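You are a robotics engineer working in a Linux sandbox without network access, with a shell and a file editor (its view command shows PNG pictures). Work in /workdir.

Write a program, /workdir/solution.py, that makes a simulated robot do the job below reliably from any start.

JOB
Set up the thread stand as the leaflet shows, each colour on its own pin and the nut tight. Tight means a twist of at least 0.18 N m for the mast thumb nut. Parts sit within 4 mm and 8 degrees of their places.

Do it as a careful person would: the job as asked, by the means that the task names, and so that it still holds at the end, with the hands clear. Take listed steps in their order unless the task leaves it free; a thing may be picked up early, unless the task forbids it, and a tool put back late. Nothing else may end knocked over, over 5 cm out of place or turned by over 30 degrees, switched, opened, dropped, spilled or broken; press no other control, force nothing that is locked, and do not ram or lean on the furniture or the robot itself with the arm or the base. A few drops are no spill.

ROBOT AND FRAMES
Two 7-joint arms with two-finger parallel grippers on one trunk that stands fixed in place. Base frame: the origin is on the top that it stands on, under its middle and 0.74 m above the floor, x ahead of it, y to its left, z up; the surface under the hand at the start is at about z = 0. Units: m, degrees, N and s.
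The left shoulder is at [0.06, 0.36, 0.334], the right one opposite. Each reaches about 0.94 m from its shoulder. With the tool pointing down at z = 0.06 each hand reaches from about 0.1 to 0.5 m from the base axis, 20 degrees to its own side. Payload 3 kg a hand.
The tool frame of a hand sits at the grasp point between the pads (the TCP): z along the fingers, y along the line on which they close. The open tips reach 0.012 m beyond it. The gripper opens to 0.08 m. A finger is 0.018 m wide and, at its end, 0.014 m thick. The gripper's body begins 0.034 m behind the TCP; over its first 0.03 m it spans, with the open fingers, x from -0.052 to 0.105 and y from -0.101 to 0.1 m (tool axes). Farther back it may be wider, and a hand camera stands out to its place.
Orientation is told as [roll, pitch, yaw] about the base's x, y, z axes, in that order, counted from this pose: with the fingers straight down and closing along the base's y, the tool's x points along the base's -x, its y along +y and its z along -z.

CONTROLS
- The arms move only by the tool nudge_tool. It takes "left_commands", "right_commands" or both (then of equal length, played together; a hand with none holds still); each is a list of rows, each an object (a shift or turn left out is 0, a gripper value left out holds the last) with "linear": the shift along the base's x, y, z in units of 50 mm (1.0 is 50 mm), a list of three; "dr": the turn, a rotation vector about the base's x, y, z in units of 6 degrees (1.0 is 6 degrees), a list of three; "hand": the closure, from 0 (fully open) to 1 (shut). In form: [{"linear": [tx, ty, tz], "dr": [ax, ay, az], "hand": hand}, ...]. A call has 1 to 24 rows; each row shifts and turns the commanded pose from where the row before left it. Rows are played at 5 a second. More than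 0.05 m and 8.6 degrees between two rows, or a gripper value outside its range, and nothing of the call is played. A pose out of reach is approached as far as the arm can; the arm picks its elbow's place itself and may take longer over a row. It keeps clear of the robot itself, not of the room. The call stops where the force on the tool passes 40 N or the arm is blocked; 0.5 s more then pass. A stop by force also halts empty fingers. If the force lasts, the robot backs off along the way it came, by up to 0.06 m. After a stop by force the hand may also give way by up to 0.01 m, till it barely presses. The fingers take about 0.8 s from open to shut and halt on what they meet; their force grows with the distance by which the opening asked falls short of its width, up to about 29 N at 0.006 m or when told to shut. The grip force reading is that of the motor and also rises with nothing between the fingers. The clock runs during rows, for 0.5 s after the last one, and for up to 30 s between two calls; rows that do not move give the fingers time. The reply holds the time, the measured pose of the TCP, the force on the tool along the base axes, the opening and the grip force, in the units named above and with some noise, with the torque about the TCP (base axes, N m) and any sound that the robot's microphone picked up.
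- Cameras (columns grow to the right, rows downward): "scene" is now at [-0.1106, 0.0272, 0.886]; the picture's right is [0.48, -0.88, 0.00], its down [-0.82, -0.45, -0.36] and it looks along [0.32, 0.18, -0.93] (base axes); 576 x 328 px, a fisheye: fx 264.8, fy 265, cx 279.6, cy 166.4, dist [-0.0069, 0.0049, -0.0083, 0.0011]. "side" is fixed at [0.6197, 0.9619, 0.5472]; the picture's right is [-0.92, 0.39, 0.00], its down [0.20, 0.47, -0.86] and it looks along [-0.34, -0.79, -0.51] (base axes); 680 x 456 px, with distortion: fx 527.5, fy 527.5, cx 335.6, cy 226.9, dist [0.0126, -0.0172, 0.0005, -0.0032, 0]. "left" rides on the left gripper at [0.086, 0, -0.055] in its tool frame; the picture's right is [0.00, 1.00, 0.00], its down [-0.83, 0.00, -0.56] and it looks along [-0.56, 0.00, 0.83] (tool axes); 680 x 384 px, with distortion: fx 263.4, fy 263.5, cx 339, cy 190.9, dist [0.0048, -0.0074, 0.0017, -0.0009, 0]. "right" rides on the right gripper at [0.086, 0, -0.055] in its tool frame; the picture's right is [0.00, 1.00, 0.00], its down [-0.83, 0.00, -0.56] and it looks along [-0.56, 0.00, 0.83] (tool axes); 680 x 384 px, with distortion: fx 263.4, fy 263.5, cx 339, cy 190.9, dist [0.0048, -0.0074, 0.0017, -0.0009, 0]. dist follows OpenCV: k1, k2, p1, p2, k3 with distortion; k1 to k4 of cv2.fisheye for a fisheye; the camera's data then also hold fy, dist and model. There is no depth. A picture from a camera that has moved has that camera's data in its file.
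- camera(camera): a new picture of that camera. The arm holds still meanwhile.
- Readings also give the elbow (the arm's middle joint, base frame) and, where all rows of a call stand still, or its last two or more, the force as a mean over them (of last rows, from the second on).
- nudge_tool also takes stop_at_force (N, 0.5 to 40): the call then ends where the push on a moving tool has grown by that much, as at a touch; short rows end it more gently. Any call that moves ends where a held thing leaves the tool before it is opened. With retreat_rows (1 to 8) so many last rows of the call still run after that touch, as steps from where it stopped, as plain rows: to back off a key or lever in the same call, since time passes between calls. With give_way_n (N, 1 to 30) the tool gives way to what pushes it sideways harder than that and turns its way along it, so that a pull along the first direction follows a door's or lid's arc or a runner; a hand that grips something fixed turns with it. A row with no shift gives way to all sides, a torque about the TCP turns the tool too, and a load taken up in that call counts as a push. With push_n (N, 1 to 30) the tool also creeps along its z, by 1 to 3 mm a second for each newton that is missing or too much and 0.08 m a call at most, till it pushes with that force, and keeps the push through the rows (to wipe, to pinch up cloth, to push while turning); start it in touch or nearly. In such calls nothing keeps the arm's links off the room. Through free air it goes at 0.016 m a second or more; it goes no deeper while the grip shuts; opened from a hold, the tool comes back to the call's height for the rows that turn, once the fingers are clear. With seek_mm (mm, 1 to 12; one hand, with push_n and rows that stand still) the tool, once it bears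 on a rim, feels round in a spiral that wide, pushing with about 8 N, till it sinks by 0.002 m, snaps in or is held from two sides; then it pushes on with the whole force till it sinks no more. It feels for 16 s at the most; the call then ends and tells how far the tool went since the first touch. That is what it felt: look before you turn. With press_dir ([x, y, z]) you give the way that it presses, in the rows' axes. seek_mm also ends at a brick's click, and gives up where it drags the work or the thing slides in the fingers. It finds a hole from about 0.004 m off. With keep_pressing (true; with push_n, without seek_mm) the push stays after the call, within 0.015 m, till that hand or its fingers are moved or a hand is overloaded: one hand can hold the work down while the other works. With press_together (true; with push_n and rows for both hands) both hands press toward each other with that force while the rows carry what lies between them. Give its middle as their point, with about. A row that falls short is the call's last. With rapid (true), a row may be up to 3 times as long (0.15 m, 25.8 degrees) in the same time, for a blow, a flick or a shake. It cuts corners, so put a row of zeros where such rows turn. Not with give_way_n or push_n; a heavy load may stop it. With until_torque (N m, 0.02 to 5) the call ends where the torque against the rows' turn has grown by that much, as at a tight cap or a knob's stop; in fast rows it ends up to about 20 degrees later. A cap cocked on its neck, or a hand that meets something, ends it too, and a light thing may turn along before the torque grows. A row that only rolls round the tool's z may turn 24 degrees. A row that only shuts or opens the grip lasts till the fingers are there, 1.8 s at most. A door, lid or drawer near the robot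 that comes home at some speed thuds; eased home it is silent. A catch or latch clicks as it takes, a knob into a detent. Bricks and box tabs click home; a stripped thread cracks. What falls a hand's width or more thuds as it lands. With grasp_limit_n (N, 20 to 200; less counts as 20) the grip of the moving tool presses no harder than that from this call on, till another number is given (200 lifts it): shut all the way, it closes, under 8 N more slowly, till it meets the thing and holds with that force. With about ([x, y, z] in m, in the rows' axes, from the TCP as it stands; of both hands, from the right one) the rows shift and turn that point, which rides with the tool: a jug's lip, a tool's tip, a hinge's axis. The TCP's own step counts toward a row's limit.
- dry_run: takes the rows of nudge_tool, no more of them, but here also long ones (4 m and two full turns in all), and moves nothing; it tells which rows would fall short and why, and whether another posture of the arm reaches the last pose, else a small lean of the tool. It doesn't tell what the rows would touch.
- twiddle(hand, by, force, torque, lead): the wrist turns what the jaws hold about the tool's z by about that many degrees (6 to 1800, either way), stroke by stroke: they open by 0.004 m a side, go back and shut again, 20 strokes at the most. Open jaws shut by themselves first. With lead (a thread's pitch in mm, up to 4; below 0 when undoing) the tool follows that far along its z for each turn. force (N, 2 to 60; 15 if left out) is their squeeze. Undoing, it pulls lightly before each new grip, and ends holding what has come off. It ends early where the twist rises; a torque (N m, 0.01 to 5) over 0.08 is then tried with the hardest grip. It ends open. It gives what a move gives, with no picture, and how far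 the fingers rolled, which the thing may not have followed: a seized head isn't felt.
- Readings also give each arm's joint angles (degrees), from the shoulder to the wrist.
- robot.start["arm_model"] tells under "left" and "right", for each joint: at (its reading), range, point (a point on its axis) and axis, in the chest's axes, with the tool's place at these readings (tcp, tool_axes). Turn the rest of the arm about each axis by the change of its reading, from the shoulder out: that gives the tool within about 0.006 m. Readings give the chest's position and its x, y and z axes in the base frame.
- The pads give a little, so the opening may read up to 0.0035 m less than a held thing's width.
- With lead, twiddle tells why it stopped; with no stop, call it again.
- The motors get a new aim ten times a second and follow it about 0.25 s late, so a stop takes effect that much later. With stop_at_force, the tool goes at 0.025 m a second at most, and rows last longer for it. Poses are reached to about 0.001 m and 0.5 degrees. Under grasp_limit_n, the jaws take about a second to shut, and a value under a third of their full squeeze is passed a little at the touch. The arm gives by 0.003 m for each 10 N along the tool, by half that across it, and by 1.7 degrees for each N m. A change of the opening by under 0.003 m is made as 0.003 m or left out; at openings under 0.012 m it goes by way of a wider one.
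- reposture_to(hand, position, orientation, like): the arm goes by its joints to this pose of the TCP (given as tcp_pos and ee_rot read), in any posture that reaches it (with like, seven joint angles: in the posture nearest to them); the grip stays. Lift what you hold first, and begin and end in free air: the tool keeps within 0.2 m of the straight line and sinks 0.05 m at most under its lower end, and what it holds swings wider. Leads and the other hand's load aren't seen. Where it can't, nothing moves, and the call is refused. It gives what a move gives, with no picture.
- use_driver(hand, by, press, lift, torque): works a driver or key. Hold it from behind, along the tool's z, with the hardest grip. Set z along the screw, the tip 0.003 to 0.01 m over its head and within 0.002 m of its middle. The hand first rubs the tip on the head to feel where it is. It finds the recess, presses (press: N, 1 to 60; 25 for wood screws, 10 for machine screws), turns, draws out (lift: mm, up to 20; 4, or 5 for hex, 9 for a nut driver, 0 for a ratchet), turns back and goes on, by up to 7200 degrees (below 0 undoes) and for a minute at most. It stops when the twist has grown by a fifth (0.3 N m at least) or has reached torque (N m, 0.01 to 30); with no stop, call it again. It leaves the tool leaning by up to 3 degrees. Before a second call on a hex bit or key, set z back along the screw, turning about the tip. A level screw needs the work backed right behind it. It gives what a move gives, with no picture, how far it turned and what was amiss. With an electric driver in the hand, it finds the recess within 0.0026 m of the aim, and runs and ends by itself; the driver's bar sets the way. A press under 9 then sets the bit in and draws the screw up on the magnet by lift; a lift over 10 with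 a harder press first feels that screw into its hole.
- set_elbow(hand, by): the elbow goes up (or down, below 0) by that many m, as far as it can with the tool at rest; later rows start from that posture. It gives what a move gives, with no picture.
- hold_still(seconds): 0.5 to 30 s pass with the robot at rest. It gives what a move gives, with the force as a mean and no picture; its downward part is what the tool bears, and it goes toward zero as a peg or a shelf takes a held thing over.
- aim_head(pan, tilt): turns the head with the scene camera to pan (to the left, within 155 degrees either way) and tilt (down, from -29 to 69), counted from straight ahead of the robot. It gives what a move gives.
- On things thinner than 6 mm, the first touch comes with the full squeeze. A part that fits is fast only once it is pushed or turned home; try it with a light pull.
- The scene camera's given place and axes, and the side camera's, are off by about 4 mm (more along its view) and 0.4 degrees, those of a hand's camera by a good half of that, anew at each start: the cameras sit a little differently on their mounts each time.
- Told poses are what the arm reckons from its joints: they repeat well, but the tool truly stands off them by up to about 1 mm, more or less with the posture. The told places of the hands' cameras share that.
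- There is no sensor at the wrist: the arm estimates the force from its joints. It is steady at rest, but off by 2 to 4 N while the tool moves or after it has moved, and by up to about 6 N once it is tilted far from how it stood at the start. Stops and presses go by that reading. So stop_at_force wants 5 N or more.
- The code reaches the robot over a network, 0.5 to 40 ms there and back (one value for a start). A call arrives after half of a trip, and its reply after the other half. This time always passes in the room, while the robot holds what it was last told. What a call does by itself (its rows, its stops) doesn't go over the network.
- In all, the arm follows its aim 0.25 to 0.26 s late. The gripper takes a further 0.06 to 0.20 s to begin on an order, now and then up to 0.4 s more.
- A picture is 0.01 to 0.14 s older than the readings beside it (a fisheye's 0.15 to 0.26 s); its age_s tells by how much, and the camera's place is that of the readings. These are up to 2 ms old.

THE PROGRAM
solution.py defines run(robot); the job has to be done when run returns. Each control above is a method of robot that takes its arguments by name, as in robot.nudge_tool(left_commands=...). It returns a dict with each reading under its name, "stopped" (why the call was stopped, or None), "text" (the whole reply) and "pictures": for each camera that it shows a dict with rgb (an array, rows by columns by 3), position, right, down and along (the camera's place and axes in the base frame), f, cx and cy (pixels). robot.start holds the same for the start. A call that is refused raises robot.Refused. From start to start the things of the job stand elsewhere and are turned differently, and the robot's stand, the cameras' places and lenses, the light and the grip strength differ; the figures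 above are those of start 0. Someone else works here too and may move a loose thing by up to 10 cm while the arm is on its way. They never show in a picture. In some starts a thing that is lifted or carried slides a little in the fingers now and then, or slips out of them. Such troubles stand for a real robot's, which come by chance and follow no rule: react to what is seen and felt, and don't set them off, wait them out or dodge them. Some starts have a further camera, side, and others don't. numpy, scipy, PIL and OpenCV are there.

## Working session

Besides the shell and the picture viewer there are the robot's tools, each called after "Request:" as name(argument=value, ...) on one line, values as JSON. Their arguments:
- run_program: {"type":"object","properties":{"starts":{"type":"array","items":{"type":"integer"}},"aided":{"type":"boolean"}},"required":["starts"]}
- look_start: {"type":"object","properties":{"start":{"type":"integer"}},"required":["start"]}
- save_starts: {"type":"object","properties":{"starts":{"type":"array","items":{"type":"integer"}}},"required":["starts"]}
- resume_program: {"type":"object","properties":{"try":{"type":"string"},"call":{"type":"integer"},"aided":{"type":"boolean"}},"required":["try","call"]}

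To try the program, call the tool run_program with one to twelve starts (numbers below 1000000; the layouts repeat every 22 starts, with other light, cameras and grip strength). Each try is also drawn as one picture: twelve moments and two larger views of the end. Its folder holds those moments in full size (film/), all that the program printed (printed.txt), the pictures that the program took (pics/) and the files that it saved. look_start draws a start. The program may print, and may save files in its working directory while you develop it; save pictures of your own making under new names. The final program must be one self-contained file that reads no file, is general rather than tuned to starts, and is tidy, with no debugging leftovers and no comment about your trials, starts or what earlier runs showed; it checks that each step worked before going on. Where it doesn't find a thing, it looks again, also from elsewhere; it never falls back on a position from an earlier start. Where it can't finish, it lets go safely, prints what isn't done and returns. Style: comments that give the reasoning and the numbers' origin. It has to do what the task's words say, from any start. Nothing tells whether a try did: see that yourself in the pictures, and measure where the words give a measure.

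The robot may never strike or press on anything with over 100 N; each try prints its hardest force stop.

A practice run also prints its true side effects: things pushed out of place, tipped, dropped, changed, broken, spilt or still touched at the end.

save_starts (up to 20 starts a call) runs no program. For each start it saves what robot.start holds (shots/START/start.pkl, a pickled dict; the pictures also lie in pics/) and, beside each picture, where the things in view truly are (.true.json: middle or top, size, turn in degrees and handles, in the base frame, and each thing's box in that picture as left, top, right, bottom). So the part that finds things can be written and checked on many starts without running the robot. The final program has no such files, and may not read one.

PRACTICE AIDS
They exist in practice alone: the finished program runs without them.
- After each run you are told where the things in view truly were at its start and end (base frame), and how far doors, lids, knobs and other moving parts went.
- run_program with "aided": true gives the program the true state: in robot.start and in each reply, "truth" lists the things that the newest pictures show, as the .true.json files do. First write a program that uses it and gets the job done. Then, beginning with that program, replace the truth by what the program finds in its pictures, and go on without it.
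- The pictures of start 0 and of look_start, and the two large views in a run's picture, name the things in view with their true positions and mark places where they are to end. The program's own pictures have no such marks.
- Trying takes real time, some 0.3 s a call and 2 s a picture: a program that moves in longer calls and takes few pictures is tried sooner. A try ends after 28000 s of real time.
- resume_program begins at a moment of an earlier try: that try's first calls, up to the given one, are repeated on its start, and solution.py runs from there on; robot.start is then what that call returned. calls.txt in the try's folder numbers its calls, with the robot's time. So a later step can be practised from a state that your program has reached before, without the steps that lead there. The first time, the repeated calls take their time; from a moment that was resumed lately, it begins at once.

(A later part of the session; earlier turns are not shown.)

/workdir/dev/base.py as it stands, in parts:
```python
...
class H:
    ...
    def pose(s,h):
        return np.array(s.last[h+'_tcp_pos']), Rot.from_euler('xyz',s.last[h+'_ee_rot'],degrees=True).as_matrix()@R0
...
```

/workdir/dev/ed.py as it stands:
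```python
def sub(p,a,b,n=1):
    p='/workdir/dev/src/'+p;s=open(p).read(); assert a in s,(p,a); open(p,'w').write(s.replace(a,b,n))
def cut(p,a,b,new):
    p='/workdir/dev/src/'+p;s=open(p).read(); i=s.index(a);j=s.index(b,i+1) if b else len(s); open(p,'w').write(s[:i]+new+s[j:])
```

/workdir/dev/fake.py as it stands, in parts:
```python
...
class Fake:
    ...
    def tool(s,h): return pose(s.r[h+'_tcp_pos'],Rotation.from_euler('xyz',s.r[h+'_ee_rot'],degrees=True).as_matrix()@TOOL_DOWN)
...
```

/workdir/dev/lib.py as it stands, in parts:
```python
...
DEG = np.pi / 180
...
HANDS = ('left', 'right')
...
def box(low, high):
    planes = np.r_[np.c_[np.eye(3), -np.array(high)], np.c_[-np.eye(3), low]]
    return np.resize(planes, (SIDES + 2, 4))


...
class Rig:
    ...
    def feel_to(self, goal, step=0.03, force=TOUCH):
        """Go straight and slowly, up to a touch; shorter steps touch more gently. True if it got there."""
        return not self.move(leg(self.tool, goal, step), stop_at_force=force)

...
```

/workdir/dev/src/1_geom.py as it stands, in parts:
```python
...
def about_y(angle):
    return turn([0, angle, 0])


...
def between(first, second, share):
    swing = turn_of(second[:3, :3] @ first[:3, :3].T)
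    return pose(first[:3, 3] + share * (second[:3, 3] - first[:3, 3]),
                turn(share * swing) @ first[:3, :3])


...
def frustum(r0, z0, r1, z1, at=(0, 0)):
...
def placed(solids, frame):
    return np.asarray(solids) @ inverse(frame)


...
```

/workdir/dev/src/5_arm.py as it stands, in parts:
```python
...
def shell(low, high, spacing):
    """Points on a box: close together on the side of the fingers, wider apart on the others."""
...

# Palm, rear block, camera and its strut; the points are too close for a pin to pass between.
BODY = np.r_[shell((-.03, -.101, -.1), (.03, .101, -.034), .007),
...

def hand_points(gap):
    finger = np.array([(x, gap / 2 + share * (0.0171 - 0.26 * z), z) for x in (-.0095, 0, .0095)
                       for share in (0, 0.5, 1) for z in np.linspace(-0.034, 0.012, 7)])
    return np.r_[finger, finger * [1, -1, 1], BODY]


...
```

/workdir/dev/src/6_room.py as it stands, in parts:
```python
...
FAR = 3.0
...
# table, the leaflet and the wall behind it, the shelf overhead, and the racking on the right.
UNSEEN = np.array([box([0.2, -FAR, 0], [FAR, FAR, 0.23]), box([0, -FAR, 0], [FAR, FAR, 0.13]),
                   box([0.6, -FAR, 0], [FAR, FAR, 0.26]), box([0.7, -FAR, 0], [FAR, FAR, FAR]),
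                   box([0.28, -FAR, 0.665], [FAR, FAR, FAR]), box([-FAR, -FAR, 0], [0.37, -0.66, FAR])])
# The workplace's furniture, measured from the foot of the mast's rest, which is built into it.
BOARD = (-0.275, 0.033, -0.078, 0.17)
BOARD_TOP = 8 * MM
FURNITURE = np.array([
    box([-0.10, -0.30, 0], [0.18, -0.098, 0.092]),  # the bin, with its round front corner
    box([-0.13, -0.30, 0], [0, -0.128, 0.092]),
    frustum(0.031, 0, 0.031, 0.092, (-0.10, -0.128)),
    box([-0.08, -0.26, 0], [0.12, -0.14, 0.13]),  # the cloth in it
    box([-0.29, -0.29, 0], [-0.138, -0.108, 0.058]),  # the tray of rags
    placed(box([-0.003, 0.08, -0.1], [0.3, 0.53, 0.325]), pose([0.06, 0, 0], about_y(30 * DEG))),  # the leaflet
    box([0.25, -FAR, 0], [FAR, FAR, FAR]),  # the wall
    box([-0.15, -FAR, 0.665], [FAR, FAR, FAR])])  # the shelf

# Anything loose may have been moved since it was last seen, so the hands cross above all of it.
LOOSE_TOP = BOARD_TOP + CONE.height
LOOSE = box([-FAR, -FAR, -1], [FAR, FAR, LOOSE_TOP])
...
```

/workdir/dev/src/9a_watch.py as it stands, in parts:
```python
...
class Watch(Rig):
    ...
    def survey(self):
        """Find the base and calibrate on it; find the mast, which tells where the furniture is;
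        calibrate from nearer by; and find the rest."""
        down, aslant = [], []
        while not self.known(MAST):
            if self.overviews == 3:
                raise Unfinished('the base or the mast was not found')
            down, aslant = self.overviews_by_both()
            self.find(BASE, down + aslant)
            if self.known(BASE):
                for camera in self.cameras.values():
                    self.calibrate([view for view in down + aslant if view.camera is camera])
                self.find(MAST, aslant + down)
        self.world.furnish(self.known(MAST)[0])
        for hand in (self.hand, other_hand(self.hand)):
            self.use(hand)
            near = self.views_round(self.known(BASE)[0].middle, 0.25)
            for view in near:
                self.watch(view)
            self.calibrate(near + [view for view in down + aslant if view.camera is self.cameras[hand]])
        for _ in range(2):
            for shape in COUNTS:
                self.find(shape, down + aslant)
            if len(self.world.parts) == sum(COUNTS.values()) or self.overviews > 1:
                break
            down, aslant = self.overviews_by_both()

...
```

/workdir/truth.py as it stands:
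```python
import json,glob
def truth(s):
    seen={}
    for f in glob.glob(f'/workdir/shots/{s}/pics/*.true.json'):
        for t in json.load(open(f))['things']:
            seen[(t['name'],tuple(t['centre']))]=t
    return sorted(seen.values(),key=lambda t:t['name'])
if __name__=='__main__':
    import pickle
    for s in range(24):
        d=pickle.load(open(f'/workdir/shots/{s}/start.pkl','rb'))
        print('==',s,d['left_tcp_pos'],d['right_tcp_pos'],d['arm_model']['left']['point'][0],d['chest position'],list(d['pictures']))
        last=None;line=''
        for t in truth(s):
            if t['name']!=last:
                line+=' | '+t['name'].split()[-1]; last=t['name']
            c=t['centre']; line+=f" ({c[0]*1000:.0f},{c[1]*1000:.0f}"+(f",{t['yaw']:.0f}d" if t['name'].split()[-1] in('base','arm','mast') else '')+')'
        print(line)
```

```bash
cd /workdir; cat dev/src/9b_job.py; cat dev/fake.py; cat dev/build.py dev/ed.py
```

```text
# ------------------------------------------------------------------- the job

HOVER = 0.012  # a part is aimed from this far over its pin
MISSES = [(0, 0), (0, 0), (1, 0), (-1, 0), (0, 1), (0, -1)]  # in units of a seat's play, along the tool's x and y
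LET_FALL = 6 * MM  # the most that a part is let fall onto the table
GOOD_ENOUGH = 2.5  # the cost of a plan that needs no bettering
TWIST, LEAST_TWIST = 0.3, 0.22  # N m: asked for, and accepted; the job wants 0.18

Plan = namedtuple('Plan', 'cost way hand part width takes seat goals tips')


class Unfinished(Exception):
    """The job can't go on."""


class Job(Watch):
    def __init__(self, robot):
        super().__init__(robot)
        self.tried = Counter()  # a way that has failed gives way to others
        self.tight = False

    # ---- choosing what to do

    def effort(self, hand, part, options, level):
        """The cost of this hand's best stance for one of the options; infinite if it has none."""
        tools, costs = options
        idle = other_hand(hand)
        planner = Planner(self.world, hand, self.parked.get(idle, self.posture(idle)), part)
        stances = planner.stances(tools, costs, [at_height(tool, max(tool[2, 3], level)) for tool in tools])
        return stances[0][0] if stances else np.inf

    def best_plan(self, part, holds, seat, goals, tips=(0,), to_beat=np.inf):
        """The cheapest way to take the part in one of the holds and put it at one of the goal poses."""
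        best, drop = None, seat.drop if seat else LET_FALL
        for cost, hold, width, tools in holds:
            if cost + 1 > to_beat:
                break
            takes = pick_options(self.world, part, tools, width)
            puts = place_options(self.world, part, goals, hold, width, drop, tips) if takes[0] else ([], [])
            for hand in HANDS if puts[0] else ():
                lifted = LOOSE_TOP + ROOMY + hold[2, 3]
                way = part, hand, round(cost, 2), width
                total = cost + 1.5 * self.tried[way] + 0.3 * (hand != self.hand) + self.effort(hand, part, takes, lifted)
                if total < to_beat:
                    total += self.effort(hand, part, puts, max(lifted, puts[0][0][2, 3] + (seat.entry if seat else 0) + ROOMY))
                if total < to_beat:
                    best, to_beat = Plan(total, way, hand, part, width, takes, seat, goals, tips), total
        return best

    def poses_on(self, seat):
        return [self.place_of(seat) @ spin for spin in spins(SPINS.get(seat.shape, 24))]

    def direct_plan(self, part, seat, to_beat=np.inf):
        holds = grips(part)
        if seat.shape is NUT:  # it is turned about the tool's own axis
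            holds = [grip for grip in holds if grip[1][2, 2] < -0.999]
        return self.best_plan(part, holds, seat, self.poses_on(seat), to_beat=to_beat)

    def pairs(self, seats):
        """Which loose parts may go to which of these seats."""
        parts = self.loose(seats[0].shape)
        if seats[0].shape is not CONE:
            return [(part, seats[0]) for part in parts]
        which, where = linear_sum_assignment([[thread_misfit(part, seat.name) for seat in seats] for part in parts])
        return [(parts[index], seats[other]) for index, other in zip(which, where)]

    def choose(self, seats):
        """The easiest part first: that clears the way for the others."""
        best = None
        for part, seat in self.pairs(seats):
            best = self.direct_plan(part, seat, best.cost if best else np.inf) or best
            if best and best.cost < GOOD_ENOUGH:
                break
        for part, seat in self.pairs(seats):
            best = best or self.staging_plan(part, seat)
        if best is None:
            raise Mishap(f'no way is found to take a {seats[0].shape.name}')
        return best

    def free_spots(self, part):
        """Places on the mast's board or on the bare table beside it, the roomiest first."""
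        base, board = self.known(BASE)[0], self.world.floors[1:]
        spots = np.array([(x, y, 0.0) for x in np.arange(0.2, 0.53, 0.02)
                          for y in np.arange(self.world.rest.pose[1, 3] - 0.08, base.pose[1, 3] + 0.05, 0.02)])
        off_board = plane_distances(spots, board)[:, 0, [0, 1, 3, 4]].max(axis=1)
        spots[:, 2] = np.where(off_board < 0, BOARD_TOP, 0)
        spots = spots[abs(off_board) > part.shape.radius + 0.01]
        room = plane_distances(spots + UP * 4 * MM, self.world.obstacles(part)).max(axis=2).min(axis=1)
        order = np.argsort(-np.minimum(room, 0.1) + 0.1 * np.hypot(spots[:, 0] - 0.38, spots[:, 1]))
        chosen = []
        for spot in spots[order][room[order] > part.shape.radius + 0.015]:
            if all(np.linalg.norm(spot - other) > 0.05 for other in chosen):
                chosen.append(spot)
        return chosen[:6]

    def staging_plan(self, part, seat):
        """A part that no one grip brings to its seat is first put down elsewhere: stood up, if
        it can be, and else as it lies, in the open."""
        spots, lying = self.free_spots(part), part.pose
        for spot in spots:
            part.pose = pose(spot)
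            onward = self.direct_plan(part, seat)
            part.pose = lying
            plan = onward and self.best_plan(part, grips(part), None, standing_poses(spot), TIPS.get(part.shape, (0,)))
            if plan:
                return plan
        for spot in spots:
            if np.linalg.norm((spot - part.middle)[:2]) > 0.04:
                plan = self.best_plan(part, any_grips(part), None, lying_poses(part, spot))
                if plan:
                    return plan
        return None

    # ---- taking and putting

    def take(self, plan):
        """Look from the station and again from just over the part, so that a part that is being
        moved shows as two pictures that disagree; then grip it and lift it."""
        part, planned = plan.part, plan.part.pose
        top = carry(planned, part.shape.bulk)[:, 2].max()
        self.use(plan.hand)
        self.set_gap(opening(plan.width))
        hold = inverse(planned) @ self.approach(*plan.takes, level=top)
        views = []
        for last in (False, True):
            views.append(self.look())
            self.watch(views[-1])
            others = self.in_view(part)
            if distance(part.pose, planned) < 6 * MM and settle(part, views, others, (6, 4, 3, 2))[0] < GONE:
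                self.world.forget(part)
                raise Mishap(f'a {part.shape.name} is not where it was')
            tool = part.pose @ hold
            room = room_left(carry(leg(self.tool, tool, 0.015), self.cloud), self.world.obstacles(part)).min()
            if distance(part.pose, planned) > 6 * MM or angle_between(part.pose[:3, 2], planned[:3, 2]) > 6 * DEG or room < 0:
                raise Mishap(f'things have changed round a {part.shape.name}')
            goal = tool if last else at_height(tool, max(tool[2, 3], min(top + 0.024, self.tool[2, 3])))
            if not self.feel_to(goal, 0.01) and distance(self.tool, goal) > 3 * MM:
                raise Mishap(f'the hand met something on its way down to a {part.shape.name}')
        self.set_gap(0)
        if abs(self.gap - plan.width) > 0.25 * plan.width + 3 * MM:
            self.release(opening(plan.width))
            raise Mishap(f'the jaws did not get hold of a {part.shape.name}')
        self.load, self.hold = part, inverse(part.pose) @ self.tool
        if not self.feel_to(shifted(self.tool, UP * 0.035), force=20):  # the mast's rest is 30 mm deep
            raise Mishap(f'the {part.shape.name} does not come free')

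    def put_down(self, goals, tips):
        part, width = self.load, self.gap
        tool = self.approach(*place_options(self.world, part, goals, self.hold, width, LET_FALL, tips))
        view = self.look()
        view.screens = np.r_[view.screens, part.solids()]
        self.watch(view)
        if room_left(carry(leg(self.tool, tool, 0.015), self.cloud), self.world.obstacles(part)).min() < 0:
            raise Mishap('the spot is no longer free')
        self.feel_to(shifted(tool, UP * 0.015))
        self.feel_to(shifted(tool, -UP * 2 * MM), 2 * MM)
        self.release(opening(width))
        if tilt(part.pose) < 30 * DEG:  # it falls square onto its foot
            part.pose = levelled(part.pose)
        self.feel_to(shifted(self.tool, UP * 0.03))

    def aimed(self, seat, end, height, miss=(0, 0)):
        """The tool pose that holds the load at a height over its seat; end tells how it is turned."""
        tool = self.carrier(seat).pose @ at_height(end, seat.local[2, 3] + height) @ self.hold
        across = tool[:3, 1] * [1, 1, 0]
        return shifted(tool, seat.play * (miss[0] * np.cross(UP, across) + miss[1] * across))

    def look_from_aside(self, seat):
        """The load hides its pin, so the first picture is taken from a step aside."""
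        here, solids = self.tool, self.world.obstacles(self.load)
        asides = [shifted(here, here[:3, 1] * [1, 1, 0] * step) for step in (0.03, -0.03, 0.015, -0.015, 0)]
        room = room_left(carry(np.array(asides), self.cloud), solids)
        self.feel_to(asides[np.minimum(room, 0.01).argmax()])
        view = self.look_at_load()
        self.watch(view)
        self.track(seat, [view])
        self.feel_to(here)
        return view

    def aim(self, seat, end, aside):
        """Hover over the pin till a picture shows load and pin in line."""
        for _ in range(4):
            hover = self.aimed(seat, end, seat.entry + HOVER)
            if np.linalg.norm((hover - self.tool)[:2, 3]) > 0.015:
                raise Mishap(f'the seat of the {seat.name} has moved')
            if not self.feel_to(at_height(hover, max(hover[2, 3], self.tool[2, 3]))) or not self.feel_to(hover):
                raise Mishap(f'the {seat.name} met something over its seat')
            self.track(seat, [aside, self.look_at_load()])
            if distance(self.aimed(seat, end, seat.entry + HOVER), self.tool) < 2 * MM:
                return
        raise Mishap(f'the {seat.name} does not come to rest over its seat')

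    def height_over(self, seat):
        return (inverse(self.place_of(seat)) @ self.load.pose)[2, 3]

    def thread(self, seat, end, miss):
        """Lower the load onto its pin. False if it has met the rim instead."""
        if self.feel_to(self.aimed(seat, end, seat.entry + 3 * MM, miss), 3 * MM):
            self.feel_to(self.aimed(seat, end, seat.entry - seat.lead - 2 * MM, miss), 2 * MM)
        if seat.shape is NUT and self.height_over(seat) < seat.entry + 2 * MM:
            # A light push while it turns centres the nut on the stud's tip and starts the thread.
            self.nudge([{'dr': [0, 0, -2]}] * 20, push_n=5)
            if self.height_over(seat) > seat.entry - seat.lead:
                self.feel_to(shifted(self.tool, UP * HOVER))
                self.nudge([{'dr': [0, 0, 2]}] * 20)
        return self.height_over(seat) < seat.entry - seat.lead + MM

    def put_on(self, seat, width):
        part = self.load
        options = place_options(self.world, part, self.poses_on(seat), self.hold, width, seat.drop)
        wound_back = (lambda posture: posture[6]) if seat.shape is NUT else None
        tool = self.approach(*options, level=self.place_of(seat)[2, 3] + seat.entry, extra_cost=wound_back)
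        end = inverse(self.carrier(seat).pose) @ tool @ inverse(self.hold)
        aside = self.look_from_aside(seat)
        for miss in MISSES:
            self.aim(seat, end, aside)
            if self.thread(seat, end, miss):
                break
            print(f'The {seat.name} has met the rim of its seat.')
        else:
            self.feel_to(shifted(self.tool, UP * HOVER))
            raise Mishap(f'the {seat.name} does not go on')
        if seat.shape is not NUT:
            lowest_height = end[2, 3] - seat.local[2, 3]
            self.feel_to(self.aimed(seat, end, lowest_height - MM, miss), 4 * MM)
        self.release(opening(width))
        seat.part = part
        if seat.shape is NUT:
            self.tighten(seat)
        self.check(seat)

    def tighten(self, seat):
        """Run the nut down stroke by stroke, with the tool on the stud's axis, up to the twist."""
        place = self.place_of(seat)
        height = (inverse(place) @ seat.part.pose)[2, 3] + GRIPS[NUT][0][0] * MM
        self.feel_to(pose(place[:3, 3] + height * place[:3, 2], self.tool[:3, :3]))
        for _ in range(8):  # a call makes about 2.5 turns, and the stud has 6 left
            stopped = self.call('twiddle', hand=self.hand, by=1800, lead=1.0, torque=TWIST) or ''
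            slipping = re.search(r'at about ([0-9.]+) N m', stopped)
            self.tight = 'rose to the torque' in stopped or bool(slipping) and float(slipping[1]) >= LEAST_TWIST
            if self.tight or 'nothing' in stopped:
                break
        self.set_gap(0.05)

    def check(self, seat):
        """Draw the hand off and see that the part is home; if not, it counts as loose again."""
        part, place = seat.part, self.place_of(seat)
        part.pose = place
        top = place[2, 3] + max(seat.entry, part.shape.height)
        self.feel_to(at_height(self.tool, max(self.tool[2, 3], top + 0.024)), force=12)
        views = [self.look()]
        self.track(seat, views)
        if not self.sits(seat, views):
            views += self.views_round(place[:3, 3], 0.22)
            self.track(seat, views)
            if not self.sits(seat, views):
                seat.part = None
                if part.score < FOUND:
                    self.world.forget(part)
                raise Mishap(f'the {seat.name} is not home')
        print(f'The {seat.name} is on.')

    # ---- the whole

    def set_aside(self):
        """Put the load down on a free spot: standing if the grip allows it, or else as it hangs."""
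        part = self.load
        spots = self.free_spots(part)
        for goals, tips in ([(standing_poses(spot), TIPS.get(part.shape, (0,))) for spot in spots]
                            + [(lying_poses(part, spot), (0,)) for spot in spots]):
            try:
                self.put_down(goals, tips)
            except Mishap as mishap:
                print(f'Elsewhere: {mishap}.')
            if not self.load:
                return
        raise Unfinished(f'there is nowhere to put the {part.shape.name}')

    def deliver(self, plan):
        for tries_left in (2, 1, 0):
            try:
                return self.put_on(plan.seat, plan.width) if plan.seat else self.put_down(plan.goals, plan.tips)
            except Mishap as mishap:
                if not self.load or not tries_left:
                    raise
                print(f'Once more: {mishap}.')
        return None

    def do_step(self, seats):
        for _ in range(6 + 4 * len(seats)):
            wanting = [seat for seat in seats if seat.part is None]
            if not wanting:
                return
            try:
                if not self.loose(wanting[0].shape):
                    self.hunt(wanting[0].shape)
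                plan = self.choose(wanting)
                self.tried[plan.way] += 1
                self.take(plan)
                self.deliver(plan)
            except Mishap as mishap:
                print(f'Once more: {mishap}.')
                if self.load:
                    self.set_aside()
        if any(seat.part is None for seat in seats):
            raise Unfinished('the tries are used up')

    def do(self):
        self.survey()
        for seats in self.steps:
            self.do_step(seats)


def run(robot):
    job = Job(robot)
    try:
        job.do()
    except (Unfinished, Mishap) as reason:
        print(f'Stopping: {reason}.')
    job.park()
"""Kinematic stand-in for the robot + perfect perception: tests planning only."""
from tools import *
import lib
from truth import truth
SH={s.name:s for s in (BASE,MAST,ARM,PAD,HOLDER,CONE,SPACER,NUT)}
class Fake:
    class Refused(Exception): pass
    def __init__(s,n):
        s.start=pickle.load(open(f'/workdir/shots/{n}/start.pkl','rb'));s.w=World(s.start);s.r=dict(s.start);s.log=[]
        s.q={h:np.radians(s.r[h+'_joint angles'])*s.w.arms[h].signs for h in HANDS};s.nsw=0;s.calls=0
    def tool(s,h): return pose(s.r[h+'_tcp_pos'],Rotation.from_euler('xyz',s.r[h+'_ee_rot'],degrees=True).as_matrix()@TOOL_DOWN)
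    def put(s,h,T):
        s.r=dict(s.r);s.r['stopped']=None;s.r[h+'_tcp_pos']=T[:3,3];s.r[h+'_ee_rot']=Rotation.from_matrix(T[:3,:3]@TOOL_DOWN).as_euler('xyz',degrees=True)
        s.r[h+'_joint angles']=np.degrees(s.q[h]*s.w.arms[h].signs);s.calls+=1;return s.r
    def nudge_tool(s,**k):
        h='left' if 'left_commands' in k else 'right';T=s.tool(h);rows=k[h+'_commands'];assert len(rows)<=24
        for r in rows:
            d=np.array(r.get('linear',[0,0,0]))*.05;w=np.array(r.get('dr',[0,0,0]))*6*DEG
            assert np.linalg.norm(d)<=.05 and (np.linalg.norm(w)<8.6*DEG or 'push_n' in k),r
            T=pose(T[:3,3]+d,turn(w)@T[:3,:3]);q,ok=s.w.arms[h].solve(s.q[h][None],T,rounds=4);s.q[h]=q[0]
            if not ok[0]: print('   !! unreachable',h,T[:3,3]*1e3,np.degrees(q[0]))
            if 'hand' in r: s.r=dict(s.r);s.r[h+'_finger_gap']=.08*(1-r['hand']) if r['hand']<1 else s.width
        return s.put(h,T)
    def hold_still(s,seconds): return s.r
    def twiddle(s,**k): return dict(s.r,stopped='rose to the torque')
    def dry_run(s,**k): return {'text':'ok'}
    def reposture_to(s,hand,position,orientation,like):
        s.q[hand]=np.radians(like)*s.w.arms[hand].signs;s.nsw+=1;return s.put(hand,s.tool(hand))
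class FJ(Job):
    def __init__(s,n):
        super().__init__(Fake(n));s.n=n;s.lay=[Part(SH[a],p) for a,p in pickle.load(open(f'/tmp/lay{n%22}.pkl','rb')) if a!='mast']
        m=[t for t in truth(n%22) if 'mast' in t['name']][0];s.lay.append(Part(MAST,pose([*m['centre'][:2],.008],about_z(m['yaw']*DEG))))
        for p in s.lay:
            p.score=1
            if tilt(p.pose)<14*DEG: p.pose=levelled(p.pose)
        s.line=''
    def look(s):
        class V: camera=s.cameras[s.hand];screens=np.zeros((0,18,4))
        return V()
    def find(s,shape,views,area=None):
        if not s.known(shape): s.world.parts+=[p for p in s.lay if p.shape is shape]
    def calibrate(s,v): pass
    def watch(s,v): pass
    def track(s,a,b): pass
    def look_at_load(s): return s.look()
    def sits(s,a,b): return True
    def choose(s,seats):
        try: return super().choose(seats)
        except Mishap as e:
            for p,seat in s.pairs(seats):
                print('   NOWAY',desc(p),'rel mast',(p.pose[:2,3]-s.world.rest.pose[:2,3])*1e3)
                pickle.dump((s.world,s.parked,p,seat),open(f'/tmp/noway{s.n}{p.shape.name[:3]}.pkl','wb'))
                p.pose=pose([*s.free_spots(p)[0]]);return super().choose(seats)
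    def take(s,plan):
        s.robot.width=plan.width;t=time.process_time();n=s.robot.nsw
        super().take(plan)
        s.line+=f" {plan.part.shape.name[:3]}{'' if plan.seat else '*'}{plan.hand[0].upper()}{plan.cost:.1f}"+(f"/{(180-tilt(s.hold)/DEG):.0f}" if tilt(s.hold)<177*DEG else '')
lib.settle=lambda *a,**k:(1,1)
import builtins
lib.print=lambda t:None if t.endswith('is on.') else builtins.print('  ',t)
if __name__=='__main__':
  for n in map(int,sys.argv[1:]):
    t=time.process_time();j=FJ(n)
    try: j.do();j.park()
    except (Mishap,Unfinished) as e: print('  FAIL',e)
    print(n,j.line,'| swings',j.robot.nsw,'calls',j.robot.calls,f'{time.process_time()-t:.0f}s',flush=True)
import glob,sys
src=''.join(open(f).read() for f in sorted(glob.glob('/workdir/dev/src/[0-9]*.py')))
open('/workdir/dev/lib.py','w').write(src)
if len(sys.argv)>1:
    extra='' if sys.argv[1]=='final' else open(sys.argv[1]).read()
    open('/workdir/solution.py','w').write(src+extra)
def sub(p,a,b,n=1):
    p='/workdir/dev/src/'+p;s=open(p).read(); assert a in s,(p,a); open(p,'w').write(s.replace(a,b,n))
def cut(p,a,b,new):
    p='/workdir/dev/src/'+p;s=open(p).read(); i=s.index(a);j=s.index(b,i+1) if b else len(s); open(p,'w').write(s[:i]+new+s[j:])
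```

View /workdir/start0/pics/000_scene.png

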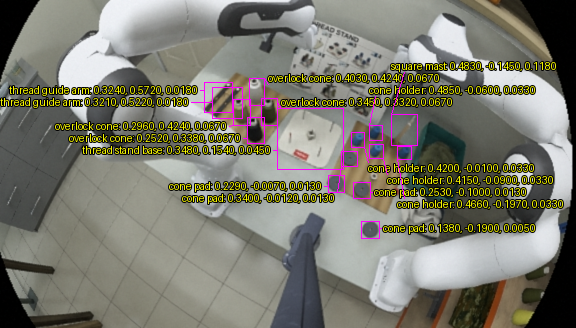

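View /workdir/start0/pics/000_side.png

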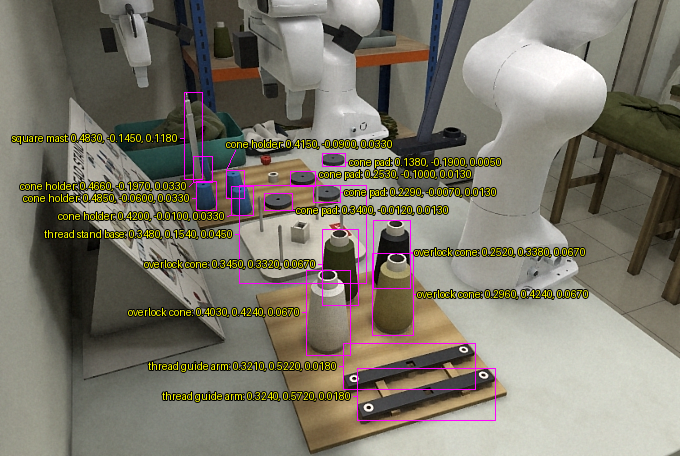

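```bash
cd /workdir/dev; cat > /tmp/e1.py <<'EOF'
from ed import *
cut('5_arm.py','# Palm, rear block','def hand_points','''# The palm, its hub, the rear block, the camera's strut and the camera, as felt against a pin, plus
# 2 mm. The points are too close for a pin to pass between.
BODY = np.r_[shell((-.022, -.102, -.095), (.022, .102, -.034), .007),
             shell((-.032, -.035, -.11), (.032, .035, -.05), .009),
             shell((-.054, -.022, -.095), (-.034, .022, -.043), .009),
             shell((.034, -.012, -.095), (.074, .012, -.068), .009),
             shell((.074, -.02, -.09), (.106, .02, -.053), .009)]


''')
cut('6_room.py','UNSEEN = ','# The workplace','''UNSEEN = np.array([box([0.2, -FAR, 0], [FAR, FAR, 0.23]), box([0, -FAR, 0], [FAR, FAR, 0.13]),
                   box([0.6, -FAR, 0], [FAR, FAR, 0.26]), box([0.7, -FAR, 0], [FAR, FAR, FAR]),
                   box([0.275, -FAR, 0.71], [FAR, FAR, FAR]), box([0.275, 0.44, 0.645], [FAR, FAR, FAR]),
                   box([-FAR, -FAR, 0], [0.37, -0.66, FAR])])
''')
cut('6_room.py','FURNITURE = ','# Anything loose','''FURNITURE = np.array([
    box([-0.121, -0.30, 0], [0.18, -0.099, 0.082]),  # the bin, with its round front corner
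    box([-0.141, -0.30, 0], [0, -0.119, 0.082]),
    frustum(0.021, 0, 0.021, 0.082, (-0.121, -0.119)),
    box([-0.09, -0.27, 0], [0.06, -0.125, 0.12]),  # the cloth in it
    box([-0.29, -0.29, 0], [-0.138, -0.108, 0.058]),  # the tray of rags
    placed(box([-0.003, 0.08, -0.1], [0.3, 0.53, 0.325]), pose([0.06, 0, 0], about_y(30 * DEG))),  # the leaflet
    box([0.25, -FAR, 0], [FAR, FAR, FAR]),  # the wall
    box([-0.16, -FAR, 0.71], [FAR, FAR, FAR]),  # the shelf, and the brackets at its ends
    box([-0.16, 0.90, 0.645], [FAR, 0.95, FAR]), box([-0.16, -0.65, 0.645], [FAR, -0.60, FAR])])

''')
sub('9a_watch.py','''        down, aslant = [], []
        while not''','''        for self.hand in HANDS:  # a hand may start close to the wall or low over the mast
            self.feel_to(pose([min(self.tool[0, 3], 0.5), self.tool[1, 3], 0.29], self.tool[:3, :3]))
        down, aslant = [], []
        while not''')
EOF
python3 /tmp/e1.py; python3 build.py; export OMP_NUM_THREADS=1; ls /tmp/lay*.pkl | wc -l; (timeout 560 python3 fake.py 0 1 2 3 > /tmp/fa.txt 2>&1 & timeout 560 python3 fake.py 4 5 6 7 > /tmp/fb.txt 2>&1; wait); cat /tmp/fa.txt /tmp/fb.txt | cut -c1-330
```

```text
22
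   NOWAY holder [ 464.6 -196.8    7.6] tilt 0.0 yaw -0.0 rel mast [-18.4 -51.8]
   Once more: the right arm finds no way there.
   Once more: the right arm finds no way there.
   Once more: the right arm finds no way there.
   Elsewhere: the right arm finds no way there.
   Elsewhere: the right arm finds no way there.
   Elsewhere: the right arm finds no way there.
   Elsewhere: the right arm finds no way there.
   Elsewhere: the right arm finds no way there.
   Elsewhere: the right arm finds no way there.
   Elsewhere: the right arm finds no way there.
   Elsewhere: the right arm finds no way there.
   Elsewhere: the right arm finds no way there.
   Elsewhere: the right arm finds no way there.
   Elsewhere: the right arm finds no way there.
   Elsewhere: the right arm finds no way there.
  FAIL there is nowhere to put the cone
0  padR2.7 padR2.7 padR2.8 padL4.3/15 holR1.8 holR0.2 holR1.0 holR0.2 masR1.8 conL2.9 conR5.3/15 conR6.5/30 | swings 22 calls 246 100s
   A picture is left out: the right arm finds no way there
   A picture is left out: the right arm finds no way there
   A picture is left out: the right arm finds no way there
   A picture is left out: the right arm finds no way there
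   A picture is left out: the right arm finds no way there
   A picture is left out: the right arm finds no way there
  FAIL the right arm finds no way there
1  | swings 0 calls 2 16s
   NOWAY holder [ 478.1 -394.9    8.2] tilt 0.0 yaw -0.0 rel mast [ -4.9 -49.9]
   Once more: the left arm finds no way there.
   Once more: the left arm finds no way there.
   Once more: the left arm finds no way there.
   Once more: the left arm finds no way there.
   Once more: the left arm finds no way there.
   Once more: the left arm finds no way there.
   Once more: the left arm finds no way there.
   Once more: the left arm finds no way there.
   Once more: the left arm finds no way there.
   Once more: the left arm finds no way there.
  FAIL the tries are used up
2  padL2.0 padL2.3 padL2.6 padL7.6/45 holL1.5 holL0.2 holR2.0 holL0.5 masR2.0 conR2.0 conL2.4 conR2.3 conR6.3/30 guiR2.4 | swings 52 calls 343 53s
  FAIL the left arm finds no way there
3  | swings 0 calls 0 3s
   NOWAY pad [ 148.2 -191.    -3.2] tilt 0.0 yaw 0.0 rel mast [-334.8  -46. ]
   NOWAY holder [ 450.6 -193.9    6.3] tilt 0.0 yaw -0.0 rel mast [-32.4 -48.9]
4  padR2.2 padR2.3 padR2.6 padR1.8 holR0.2 holR1.7 holR1.1 holR0.3 masR2.0 conL4.5 conR5.5/15 conR6.5/30 conL8.1/30 guiL3.3 spaR5.6/30 guiL3.4/15 nutL1.0 | swings 50 calls 385 39s
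   Once more: the left arm finds no way there.
   NOWAY holder [ 460.8 -291.4    8. ] tilt 0.0 yaw 0.0 rel mast [-22.2 -46.4]
   Once more: the left arm finds no way there.
   Once more: the left arm finds no way there.
   Once more: the left arm finds no way there.
   Once more: the right arm finds no way there.
   Once more: the right arm finds no way there.
   Once more: the right arm finds no way there.
   Once more: the right arm finds no way there.
   Once more: the right arm finds no way there.
   Once more: the right arm finds no way there.
   Once more: the right arm finds no way there.
   Once more: the right arm finds no way there.
   Once more: the right arm finds no way there.
   Once more: the right arm finds no way there.
  FAIL the tries are used up
5  padL2.9 padL2.8 padL2.8 padL5.1/15 holR0.5 holR1.3 holR1.4 holL0.5 masL1.6 masR2.4 conR2.0 conR2.1 conR3.3 conR5.9/30 | swings 30 calls 301 137s
   NOWAY pad [ 253.3 -338.9    5. ] tilt 0.0 yaw 0.2 rel mast [-229.7  -43.9]
   NOWAY pad [ 341.6 -163.2    2.7] tilt 0.0 yaw -0.1 rel mast [-141.4  131.8]
   Once more: the left arm finds no way there.
   Once more: the left arm finds no way there.
   Once more: the left arm finds no way there.
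   Once more: the left arm finds no way there.
   Once more: the left arm finds no way there.
   Once more: the left arm finds no way there.
   Elsewhere: the left arm finds no way there.
   Elsewhere: the left arm finds no way there.
  FAIL there is nowhere to put the guide arm
6  padL3.1 padL3.9/15 padL1.6 padL1.6 holL0.3 holL1.5/15 holL1.3/15 holR7.5/30 masR1.7 conR2.0 conR2.0 conR2.1 conL8.1/60 guiL5.4/15 spaL0.9 guiL3.5/15 | swings 38 calls 333 61s
  FAIL the left arm finds no way there
7  | swings 0 calls 0 2sTraceback (most recent call last):
  File "/tmp/e1.py", line 1, in <module>
    from ed import *
ModuleNotFoundError: No module named 'ed'
```

```bash
cd /workdir/dev; export PYTHONPATH=/workdir/dev OMP_NUM_THREADS=1; python3 /tmp/e1.py && python3 build.py && (timeout 560 python3 fake.py 0 1 2 3 > /tmp/fa.txt 2>&1 & timeout 560 python3 fake.py 4 5 6 7 > /tmp/fb.txt 2>&1; wait); cat /tmp/fa.txt /tmp/fb.txt | uniq -c | cut -c1-330; cat t9.py t10.py tools.py
```

```text
      1 Traceback (most recent call last):
      1   File "/workdir/dev/fake.py", line 2, in <module>
      1     from tools import *
      1   File "/workdir/dev/tools.py", line 3, in <module>
      1     from lib import *
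      1   File "/workdir/dev/lib.py", line 14, in <module>
      1     import cv2
      1 ModuleNotFoundError: No module named 'cv2'
      1 Traceback (most recent call last):
      1   File "/workdir/dev/fake.py", line 2, in <module>
      1     from tools import *
      1   File "/workdir/dev/tools.py", line 3, in <module>
      1     from lib import *
      1   File "/workdir/dev/lib.py", line 14, in <module>
      1     import cv2
      1 ModuleNotFoundError: No module named 'cv2'
from fake import *
n=int(sys.argv[1]);j=FJ(n)
old=Rig.approach
def ap(s,tools,costs,level=0.0,extra_cost=None):
    pl,cl=s.planner(),s.cloud;tops=[station(t,cl,level) for t in tools];st=pl.stances(tools,costs,tops)
    t=time.process_time()
    try:
        r=old(s,tools,costs,level,extra_cost);print('ok',s.hand,len(tools),len(st),r[:3,3]*1e3,np.degrees(s.posture(s.hand)),'room %.0f'%(pl.room(s.posture(s.hand)[None])[0]*1e3),'cost %.1f'%st[0][0],s.robot.nsw,'%.1fs'%(time.process_time()-t));return r
    except Mishap:
        print('NO',s.hand,len(tools),len(st),tools[0][:3,3]*1e3 if len(tools) else '',np.degrees(s.posture(s.hand)),[(round(c,1),np.degrees(q)) for c,i,q in st[:2]])
        pickle.dump((s.world,s.hand,s.posture(s.hand),s.posture(other_hand(s.hand)),s.tool,tools,tops,st,cl,s.load),open('/tmp/no.pkl','wb'))
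        if len(sys.argv)>2 and (s.world.rest or sys.argv[2]=='0'): raise SystemExit
        raise
Rig.approach=ap
j.do()
from fake import *
w,hand,q,idle,tool,tools,tops,st,cl,load=pickle.load(open('/tmp/no.pkl','rb'))
pl=Planner(w,hand,idle,load)
def why(q):
    arm,other=w.arms[hand],w.arms[other_hand(hand)];b=arm.balls(q[None])
    d={'self':ball_gaps(b[:,WRIST],RADII[WRIST],b[:,TRUNK],RADII[TRUNK])[0]-OWN_BODY,'other':ball_gaps(b[:,MOVING],RADII[MOVING],other.balls(idle[None]),RADII)[0]-OWN_BODY,'body':room_left(b[:,LINKS.start:],w.body,RADII[LINKS.start:])[0]-OWN_BODY}
    g=plane_distances(b[0,LINKS],pl.solids).max(2)-RADII[LINKS,None]-.005;i,k=np.unravel_index(g.argmin(),g.shape);d[f'ball{i+7}-solid{k}']=g.min()
    k=min(d,key=d.get);return '%s %.0f'%(k,d[k]*1e3)
def trace(q,poses):
    for n,g in enumerate(poses):
        a,ok=pl.arm.solve(q[None],g,rounds=3);q=a[0]
        if n%2==0 or n==len(poses)-1: print('  ',g[:3,3]*1e3,np.degrees(q).round(),ok[0],why(q),'hand %.0f'%(1e3*room_left(carry(g[None],cl),pl.solids)[0]))
    return q
print(hand,'start',tool[:3,3]*1e3,why(q),len(tools),len(st))
if st:
    c,i,want=st[0];top=tops[i];print(top[:3,3]*1e3,top[:3,2],np.degrees(want),why(want))
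    s=station(tool,cl,0);print('fwd');trace(q,np.r_[leg(tool,s),arc(s,top,pl.arm.shoulder,0,False)])
else:
    ps,wh=pl.arm.postures_for(np.array(tools));print(len(ps))
    for k in np.argsort(pl.arm.strain(ps))[:3]:
        print(k,np.degrees(ps[k]),why(ps[k]));trace(ps[k],leg(tools[wh[k]],tops[wh[k]]))
import pickle,sys,time
sys.path.insert(0,'/workdir/dev');sys.path.insert(0,'/workdir')
from lib import *
from mont import mont
np.set_printoptions(precision=1,suppress=True,linewidth=170)
MOUNT=pose([.086,0,-.055],turn(turn_of(np.c_[[0,1,0],[-.83,0,-.56],[-.56,0,.83]])))
def view(run,name,cam,gap=.08):
    p=pickle.load(open(f'/workdir/runs/{run}/{name}.pkl','rb'))[0]
    told=pose(p['position'],turn(turn_of(np.c_[p['right'],p['down'],p['along']])))
    return View(p,cam,told@inverse(MOUNT),gap)
def P(shape,x,y,z=0,yaw=0): return Part(shape,pose(np.array([x,y,z])*MM,about_z(yaw*DEG)))
def desc(p): return f"{p.shape.name} {(p.pose[:3,3]*1e3)} tilt {tilt(p.pose)/DEG:.1f} yaw {heading(p.pose)/DEG:.1f}"
def overlay(v,parts,others=(),size=330,crop=True):
    uvs=[];cols=[]
    for p in parts:
        pts,n,off,cl,sh=matches(p,v,2,in_the_way(p,v,list(others)+list(parts)))
        if len(pts): uvs.append(v.pixels(carry(inverse(v.pose),pts)));cols+= [(0,255,0) if c>.5 and abs(o)<.8 else (0,0,255) for o,c in zip(off,cl)]
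    uv=np.concatenate(uvs) if uvs else np.zeros((0,2))
    if crop and len(uv):
        c=(uv.min(0)+uv.max(0))/2; sc=size/((uv.max(0)-uv.min(0)).max()*1.15+10); sz=(size,size)
    else: c=np.array([340,192]);sc=1;sz=(680,384)
    A=np.array([[-sc,0,sz[0]/2+sc*c[0]],[0,-sc,sz[1]/2+sc*c[1]]])
    im=cv2.warpAffine(np.clip(v.image,0,255).astype(np.uint8)[...,::-1].copy(),A,sz,flags=cv2.INTER_CUBIC)
    for a,col in zip(uv@A[:,:2].T+A[:,2],cols): cv2.circle(im,tuple(np.round(a*16).astype(int)),16 if crop else 8,col,-1,cv2.LINE_AA,4)
    return im
def save(ims,cols,labels=None): mont(ims,cols,'/workdir/pics/m.png',labels)
```

```bash
cd /workdir/dev; echo $PYTHONPATH; export OMP_NUM_THREADS=1; grep -c "its hub" lib.py; (timeout 560 python3 fake.py 0 1 2 3 > /tmp/fa.txt 2>&1 & timeout 560 python3 fake.py 4 5 6 7 > /tmp/fb.txt 2>&1; wait); cat /tmp/fa.txt /tmp/fb.txt | uniq -c | cut -c1-330
```

```text
1
      1    NOWAY holder [ 464.6 -196.8    7.6] tilt 0.0 yaw -0.0 rel mast [-18.4 -51.8]
      3    Once more: the right arm finds no way there.
     12    Elsewhere: the right arm finds no way there.
      1   FAIL there is nowhere to put the cone
      1 0  padR2.7 padR2.7 padR2.8 padL4.2/15 holR1.8 holR0.2 holL0.8 holL0.2 masR1.6 conL2.9 conR5.3/15 | swings 22 calls 233 102s
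      1    NOWAY pad [ 341.8 -293.     6.2] tilt 0.0 yaw 0.1 rel mast [-141.2  -48. ]
      1    NOWAY pad [ 181.7 -280.1   -2.2] tilt 0.0 yaw 0.1 rel mast [-301.3  -35.1]
      1    Once more: the right arm finds no way there.
      1 1  padR2.6 padL2.5 padL1.6 padL1.6 holR0.5 holR0.8 holR0.2 holL3.1 masL1.3 conR2.4 conR2.0 conL2.4 conR7.7/45 guiL5.4/15 spaL0.8 guiL3.3/15 nut*L6.1/30 nutR1.3 | swings 44 calls 407 36s
      2    A picture is left out: the right arm finds no way there
      6    A picture is left out: the left arm finds no way there
      1    NOWAY holder [ 478.1 -394.9    8.2] tilt 0.0 yaw -0.0 rel mast [ -4.9 -49.9]
      3    Once more: the left arm finds no way there.
      1   FAIL there is nowhere to put the guide arm
      1 2  padL2.0 padL1.8 padL2.3 padL5.4 holL1.5 holL0.2 holR1.2 holL0.5 masR1.6 conR2.0 conL2.3 conR2.3 conR5.7/15 guiR2.4 spaL4.3/30 guiL3.5/15 | swings 16 calls 310 53s
      2    A picture is left out: the right arm finds no way there
      6    A picture is left out: the left arm finds no way there
      1    NOWAY pad [ 214.3 -398.2    4.4] tilt 0.0 yaw 0.2 rel mast [-268.7  -53.2]
      3    Once more: the left arm finds no way there.
     12    Elsewhere: the left arm finds no way there.
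      1   FAIL there is nowhere to put the holder
      1 3  padL2.2 padL2.8 padL2.9 padL1.6 holL0.2 holL2.1/15 | swings 5 calls 107 124s
      1    NOWAY pad [ 148.2 -191.    -3.2] tilt 0.0 yaw 0.0 rel mast [-334.8  -46. ]
      1    NOWAY holder [ 450.6 -193.9    6.3] tilt 0.0 yaw -0.0 rel mast [-32.4 -48.9]
      1 4  padR2.2 padR2.3 padR2.6 padR1.6 holR0.2 holR1.7 holL0.5 holL0.2 masL1.4 conL2.8 conR5.5/15 conR5.4/15 conL6.7/30 guiL3.3 spaR3.2/15 guiL3.4/15 nutL1.0 | swings 43 calls 382 37s
      1    NOWAY holder [ 460.8 -291.4    8. ] tilt 0.0 yaw 0.0 rel mast [-22.2 -46.4]
      1 5  padL2.9 padL2.8 padL2.8 padL5.1/15 holR0.5 holR1.3 holR0.5 holL0.5 masL1.3 conR2.3 conR2.0 conR3.3 conR4.8/15 guiL5.6/15 spaL2.7/15 guiL3.3/15 nutL0.6 | swings 43 calls 380 28s
      1    A picture is left out: the right arm finds no way there
      1    NOWAY pad [ 341.6 -163.2    2.7] tilt 0.0 yaw -0.1 rel mast [-141.4  131.8]
      3    Once more: the left arm finds no way there.
      2    Elsewhere: the left arm finds no way there.
      1   FAIL there is nowhere to put the guide arm
      1 6  padL3.1 padL3.9/15 padL5.8 padL1.6 holL0.3 holL1.5/15 holL2.0 holR5.1/15 masR1.3 conR2.0 conR2.0 conR2.0 conL8.0/60 guiL5.4/15 spaL0.9 guiL3.5/15 | swings 25 calls 316 45s
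      2    A picture is left out: the right arm finds no way there
      6    A picture is left out: the left arm finds no way there
      3    Once more: the left arm finds no way there.
     12    Elsewhere: the left arm finds no way there.
      1   FAIL there is nowhere to put the pad
      1 7  padL3.7 padL5.5 | swings 16 calls 63 80s
```

```bash
cd /workdir; grep -l reposture runs/*/calls.txt | head -30; f=$(grep -l reposture runs/*/calls.txt | tail -1); grep -n -B1 reposture $f | head -20 | cut -c1-260; ls runs | tail -5; cat dev/base.py | head -60
```

```text
runs/008_start40/calls.txt
runs/009_start0/calls.txt
runs/010_start0/calls.txt
runs/011_start0/calls.txt
runs/012_start0/calls.txt
runs/013_start0/calls.txt
2-2 3.4 s nudge_tool
3:3 5.2 s reposture_to
4:4 7.7 s reposture_to
5:5 9.6 s reposture_to
--
168-168 207.7 s nudge_tool
169:169 210.1 s reposture_to
011_start0
012_start0
013_start0
014_start36
015_start0
import numpy as np, cv2, pickle
from scipy.spatial.transform import Rotation as Rot
R0=np.diag([-1.,1,-1])
def ori(yaw=0,pitch=0,roll=0): return Rot.from_euler('xyz',[roll,pitch,yaw],degrees=True).as_matrix()@R0
class H:
    def __init__(s,robot): s.r=robot; s.last=robot.start; s.n=0
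    def pose(s,h):
        return np.array(s.last[h+'_tcp_pos']), Rot.from_euler('xyz',s.last[h+'_ee_rot'],degrees=True).as_matrix()@R0
    def go(s,h,p=None,R=None,hand=None,step=0.04,still=0,**kw):
        p0,Rr=s.pose(h)
        d=np.zeros(3) if p is None else np.array(p)-p0
        rv=np.zeros(3) if R is None else Rot.from_matrix(R@Rr.T).as_rotvec(degrees=True)
        n=max(1,int(np.ceil(max(np.linalg.norm(d)/step,np.linalg.norm(rv)/8))))
        row={'linear':list(d/n/0.05),'dr':list(rv/n/6)}
        if hand is not None: row['hand']=hand
        rows=[row]*n+[{}]*still
        for i in range(0,len(rows),24):
            s.last=s.r.nudge_tool(**{h+'_commands':rows[i:i+24]},**kw)
            if s.last['stopped']: print('STOP',s.last['stopped']); break
        return s.last
    def look(s,c,name=None):
        s.cam=s.r.camera(camera=c)
        p=s.cam['pictures'][c]
        if name: pickle.dump((p,s.cam.get('truth')),open(name+'.pkl','wb'))
        return p
    def say(s,h,tag=''):
        l=s.last
        print(tag,l['time_s'],l[h+'_tcp_pos'],l[h+'_ee_rot'],'F',l[h+'_ft_force'],'T',l[h+'_wrist_torque'],'gap',l[h+'_finger_gap'],l[h+'_grasp_force'],l['stopped'])
def rotm(v):
    t=np.linalg.norm(v)
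```

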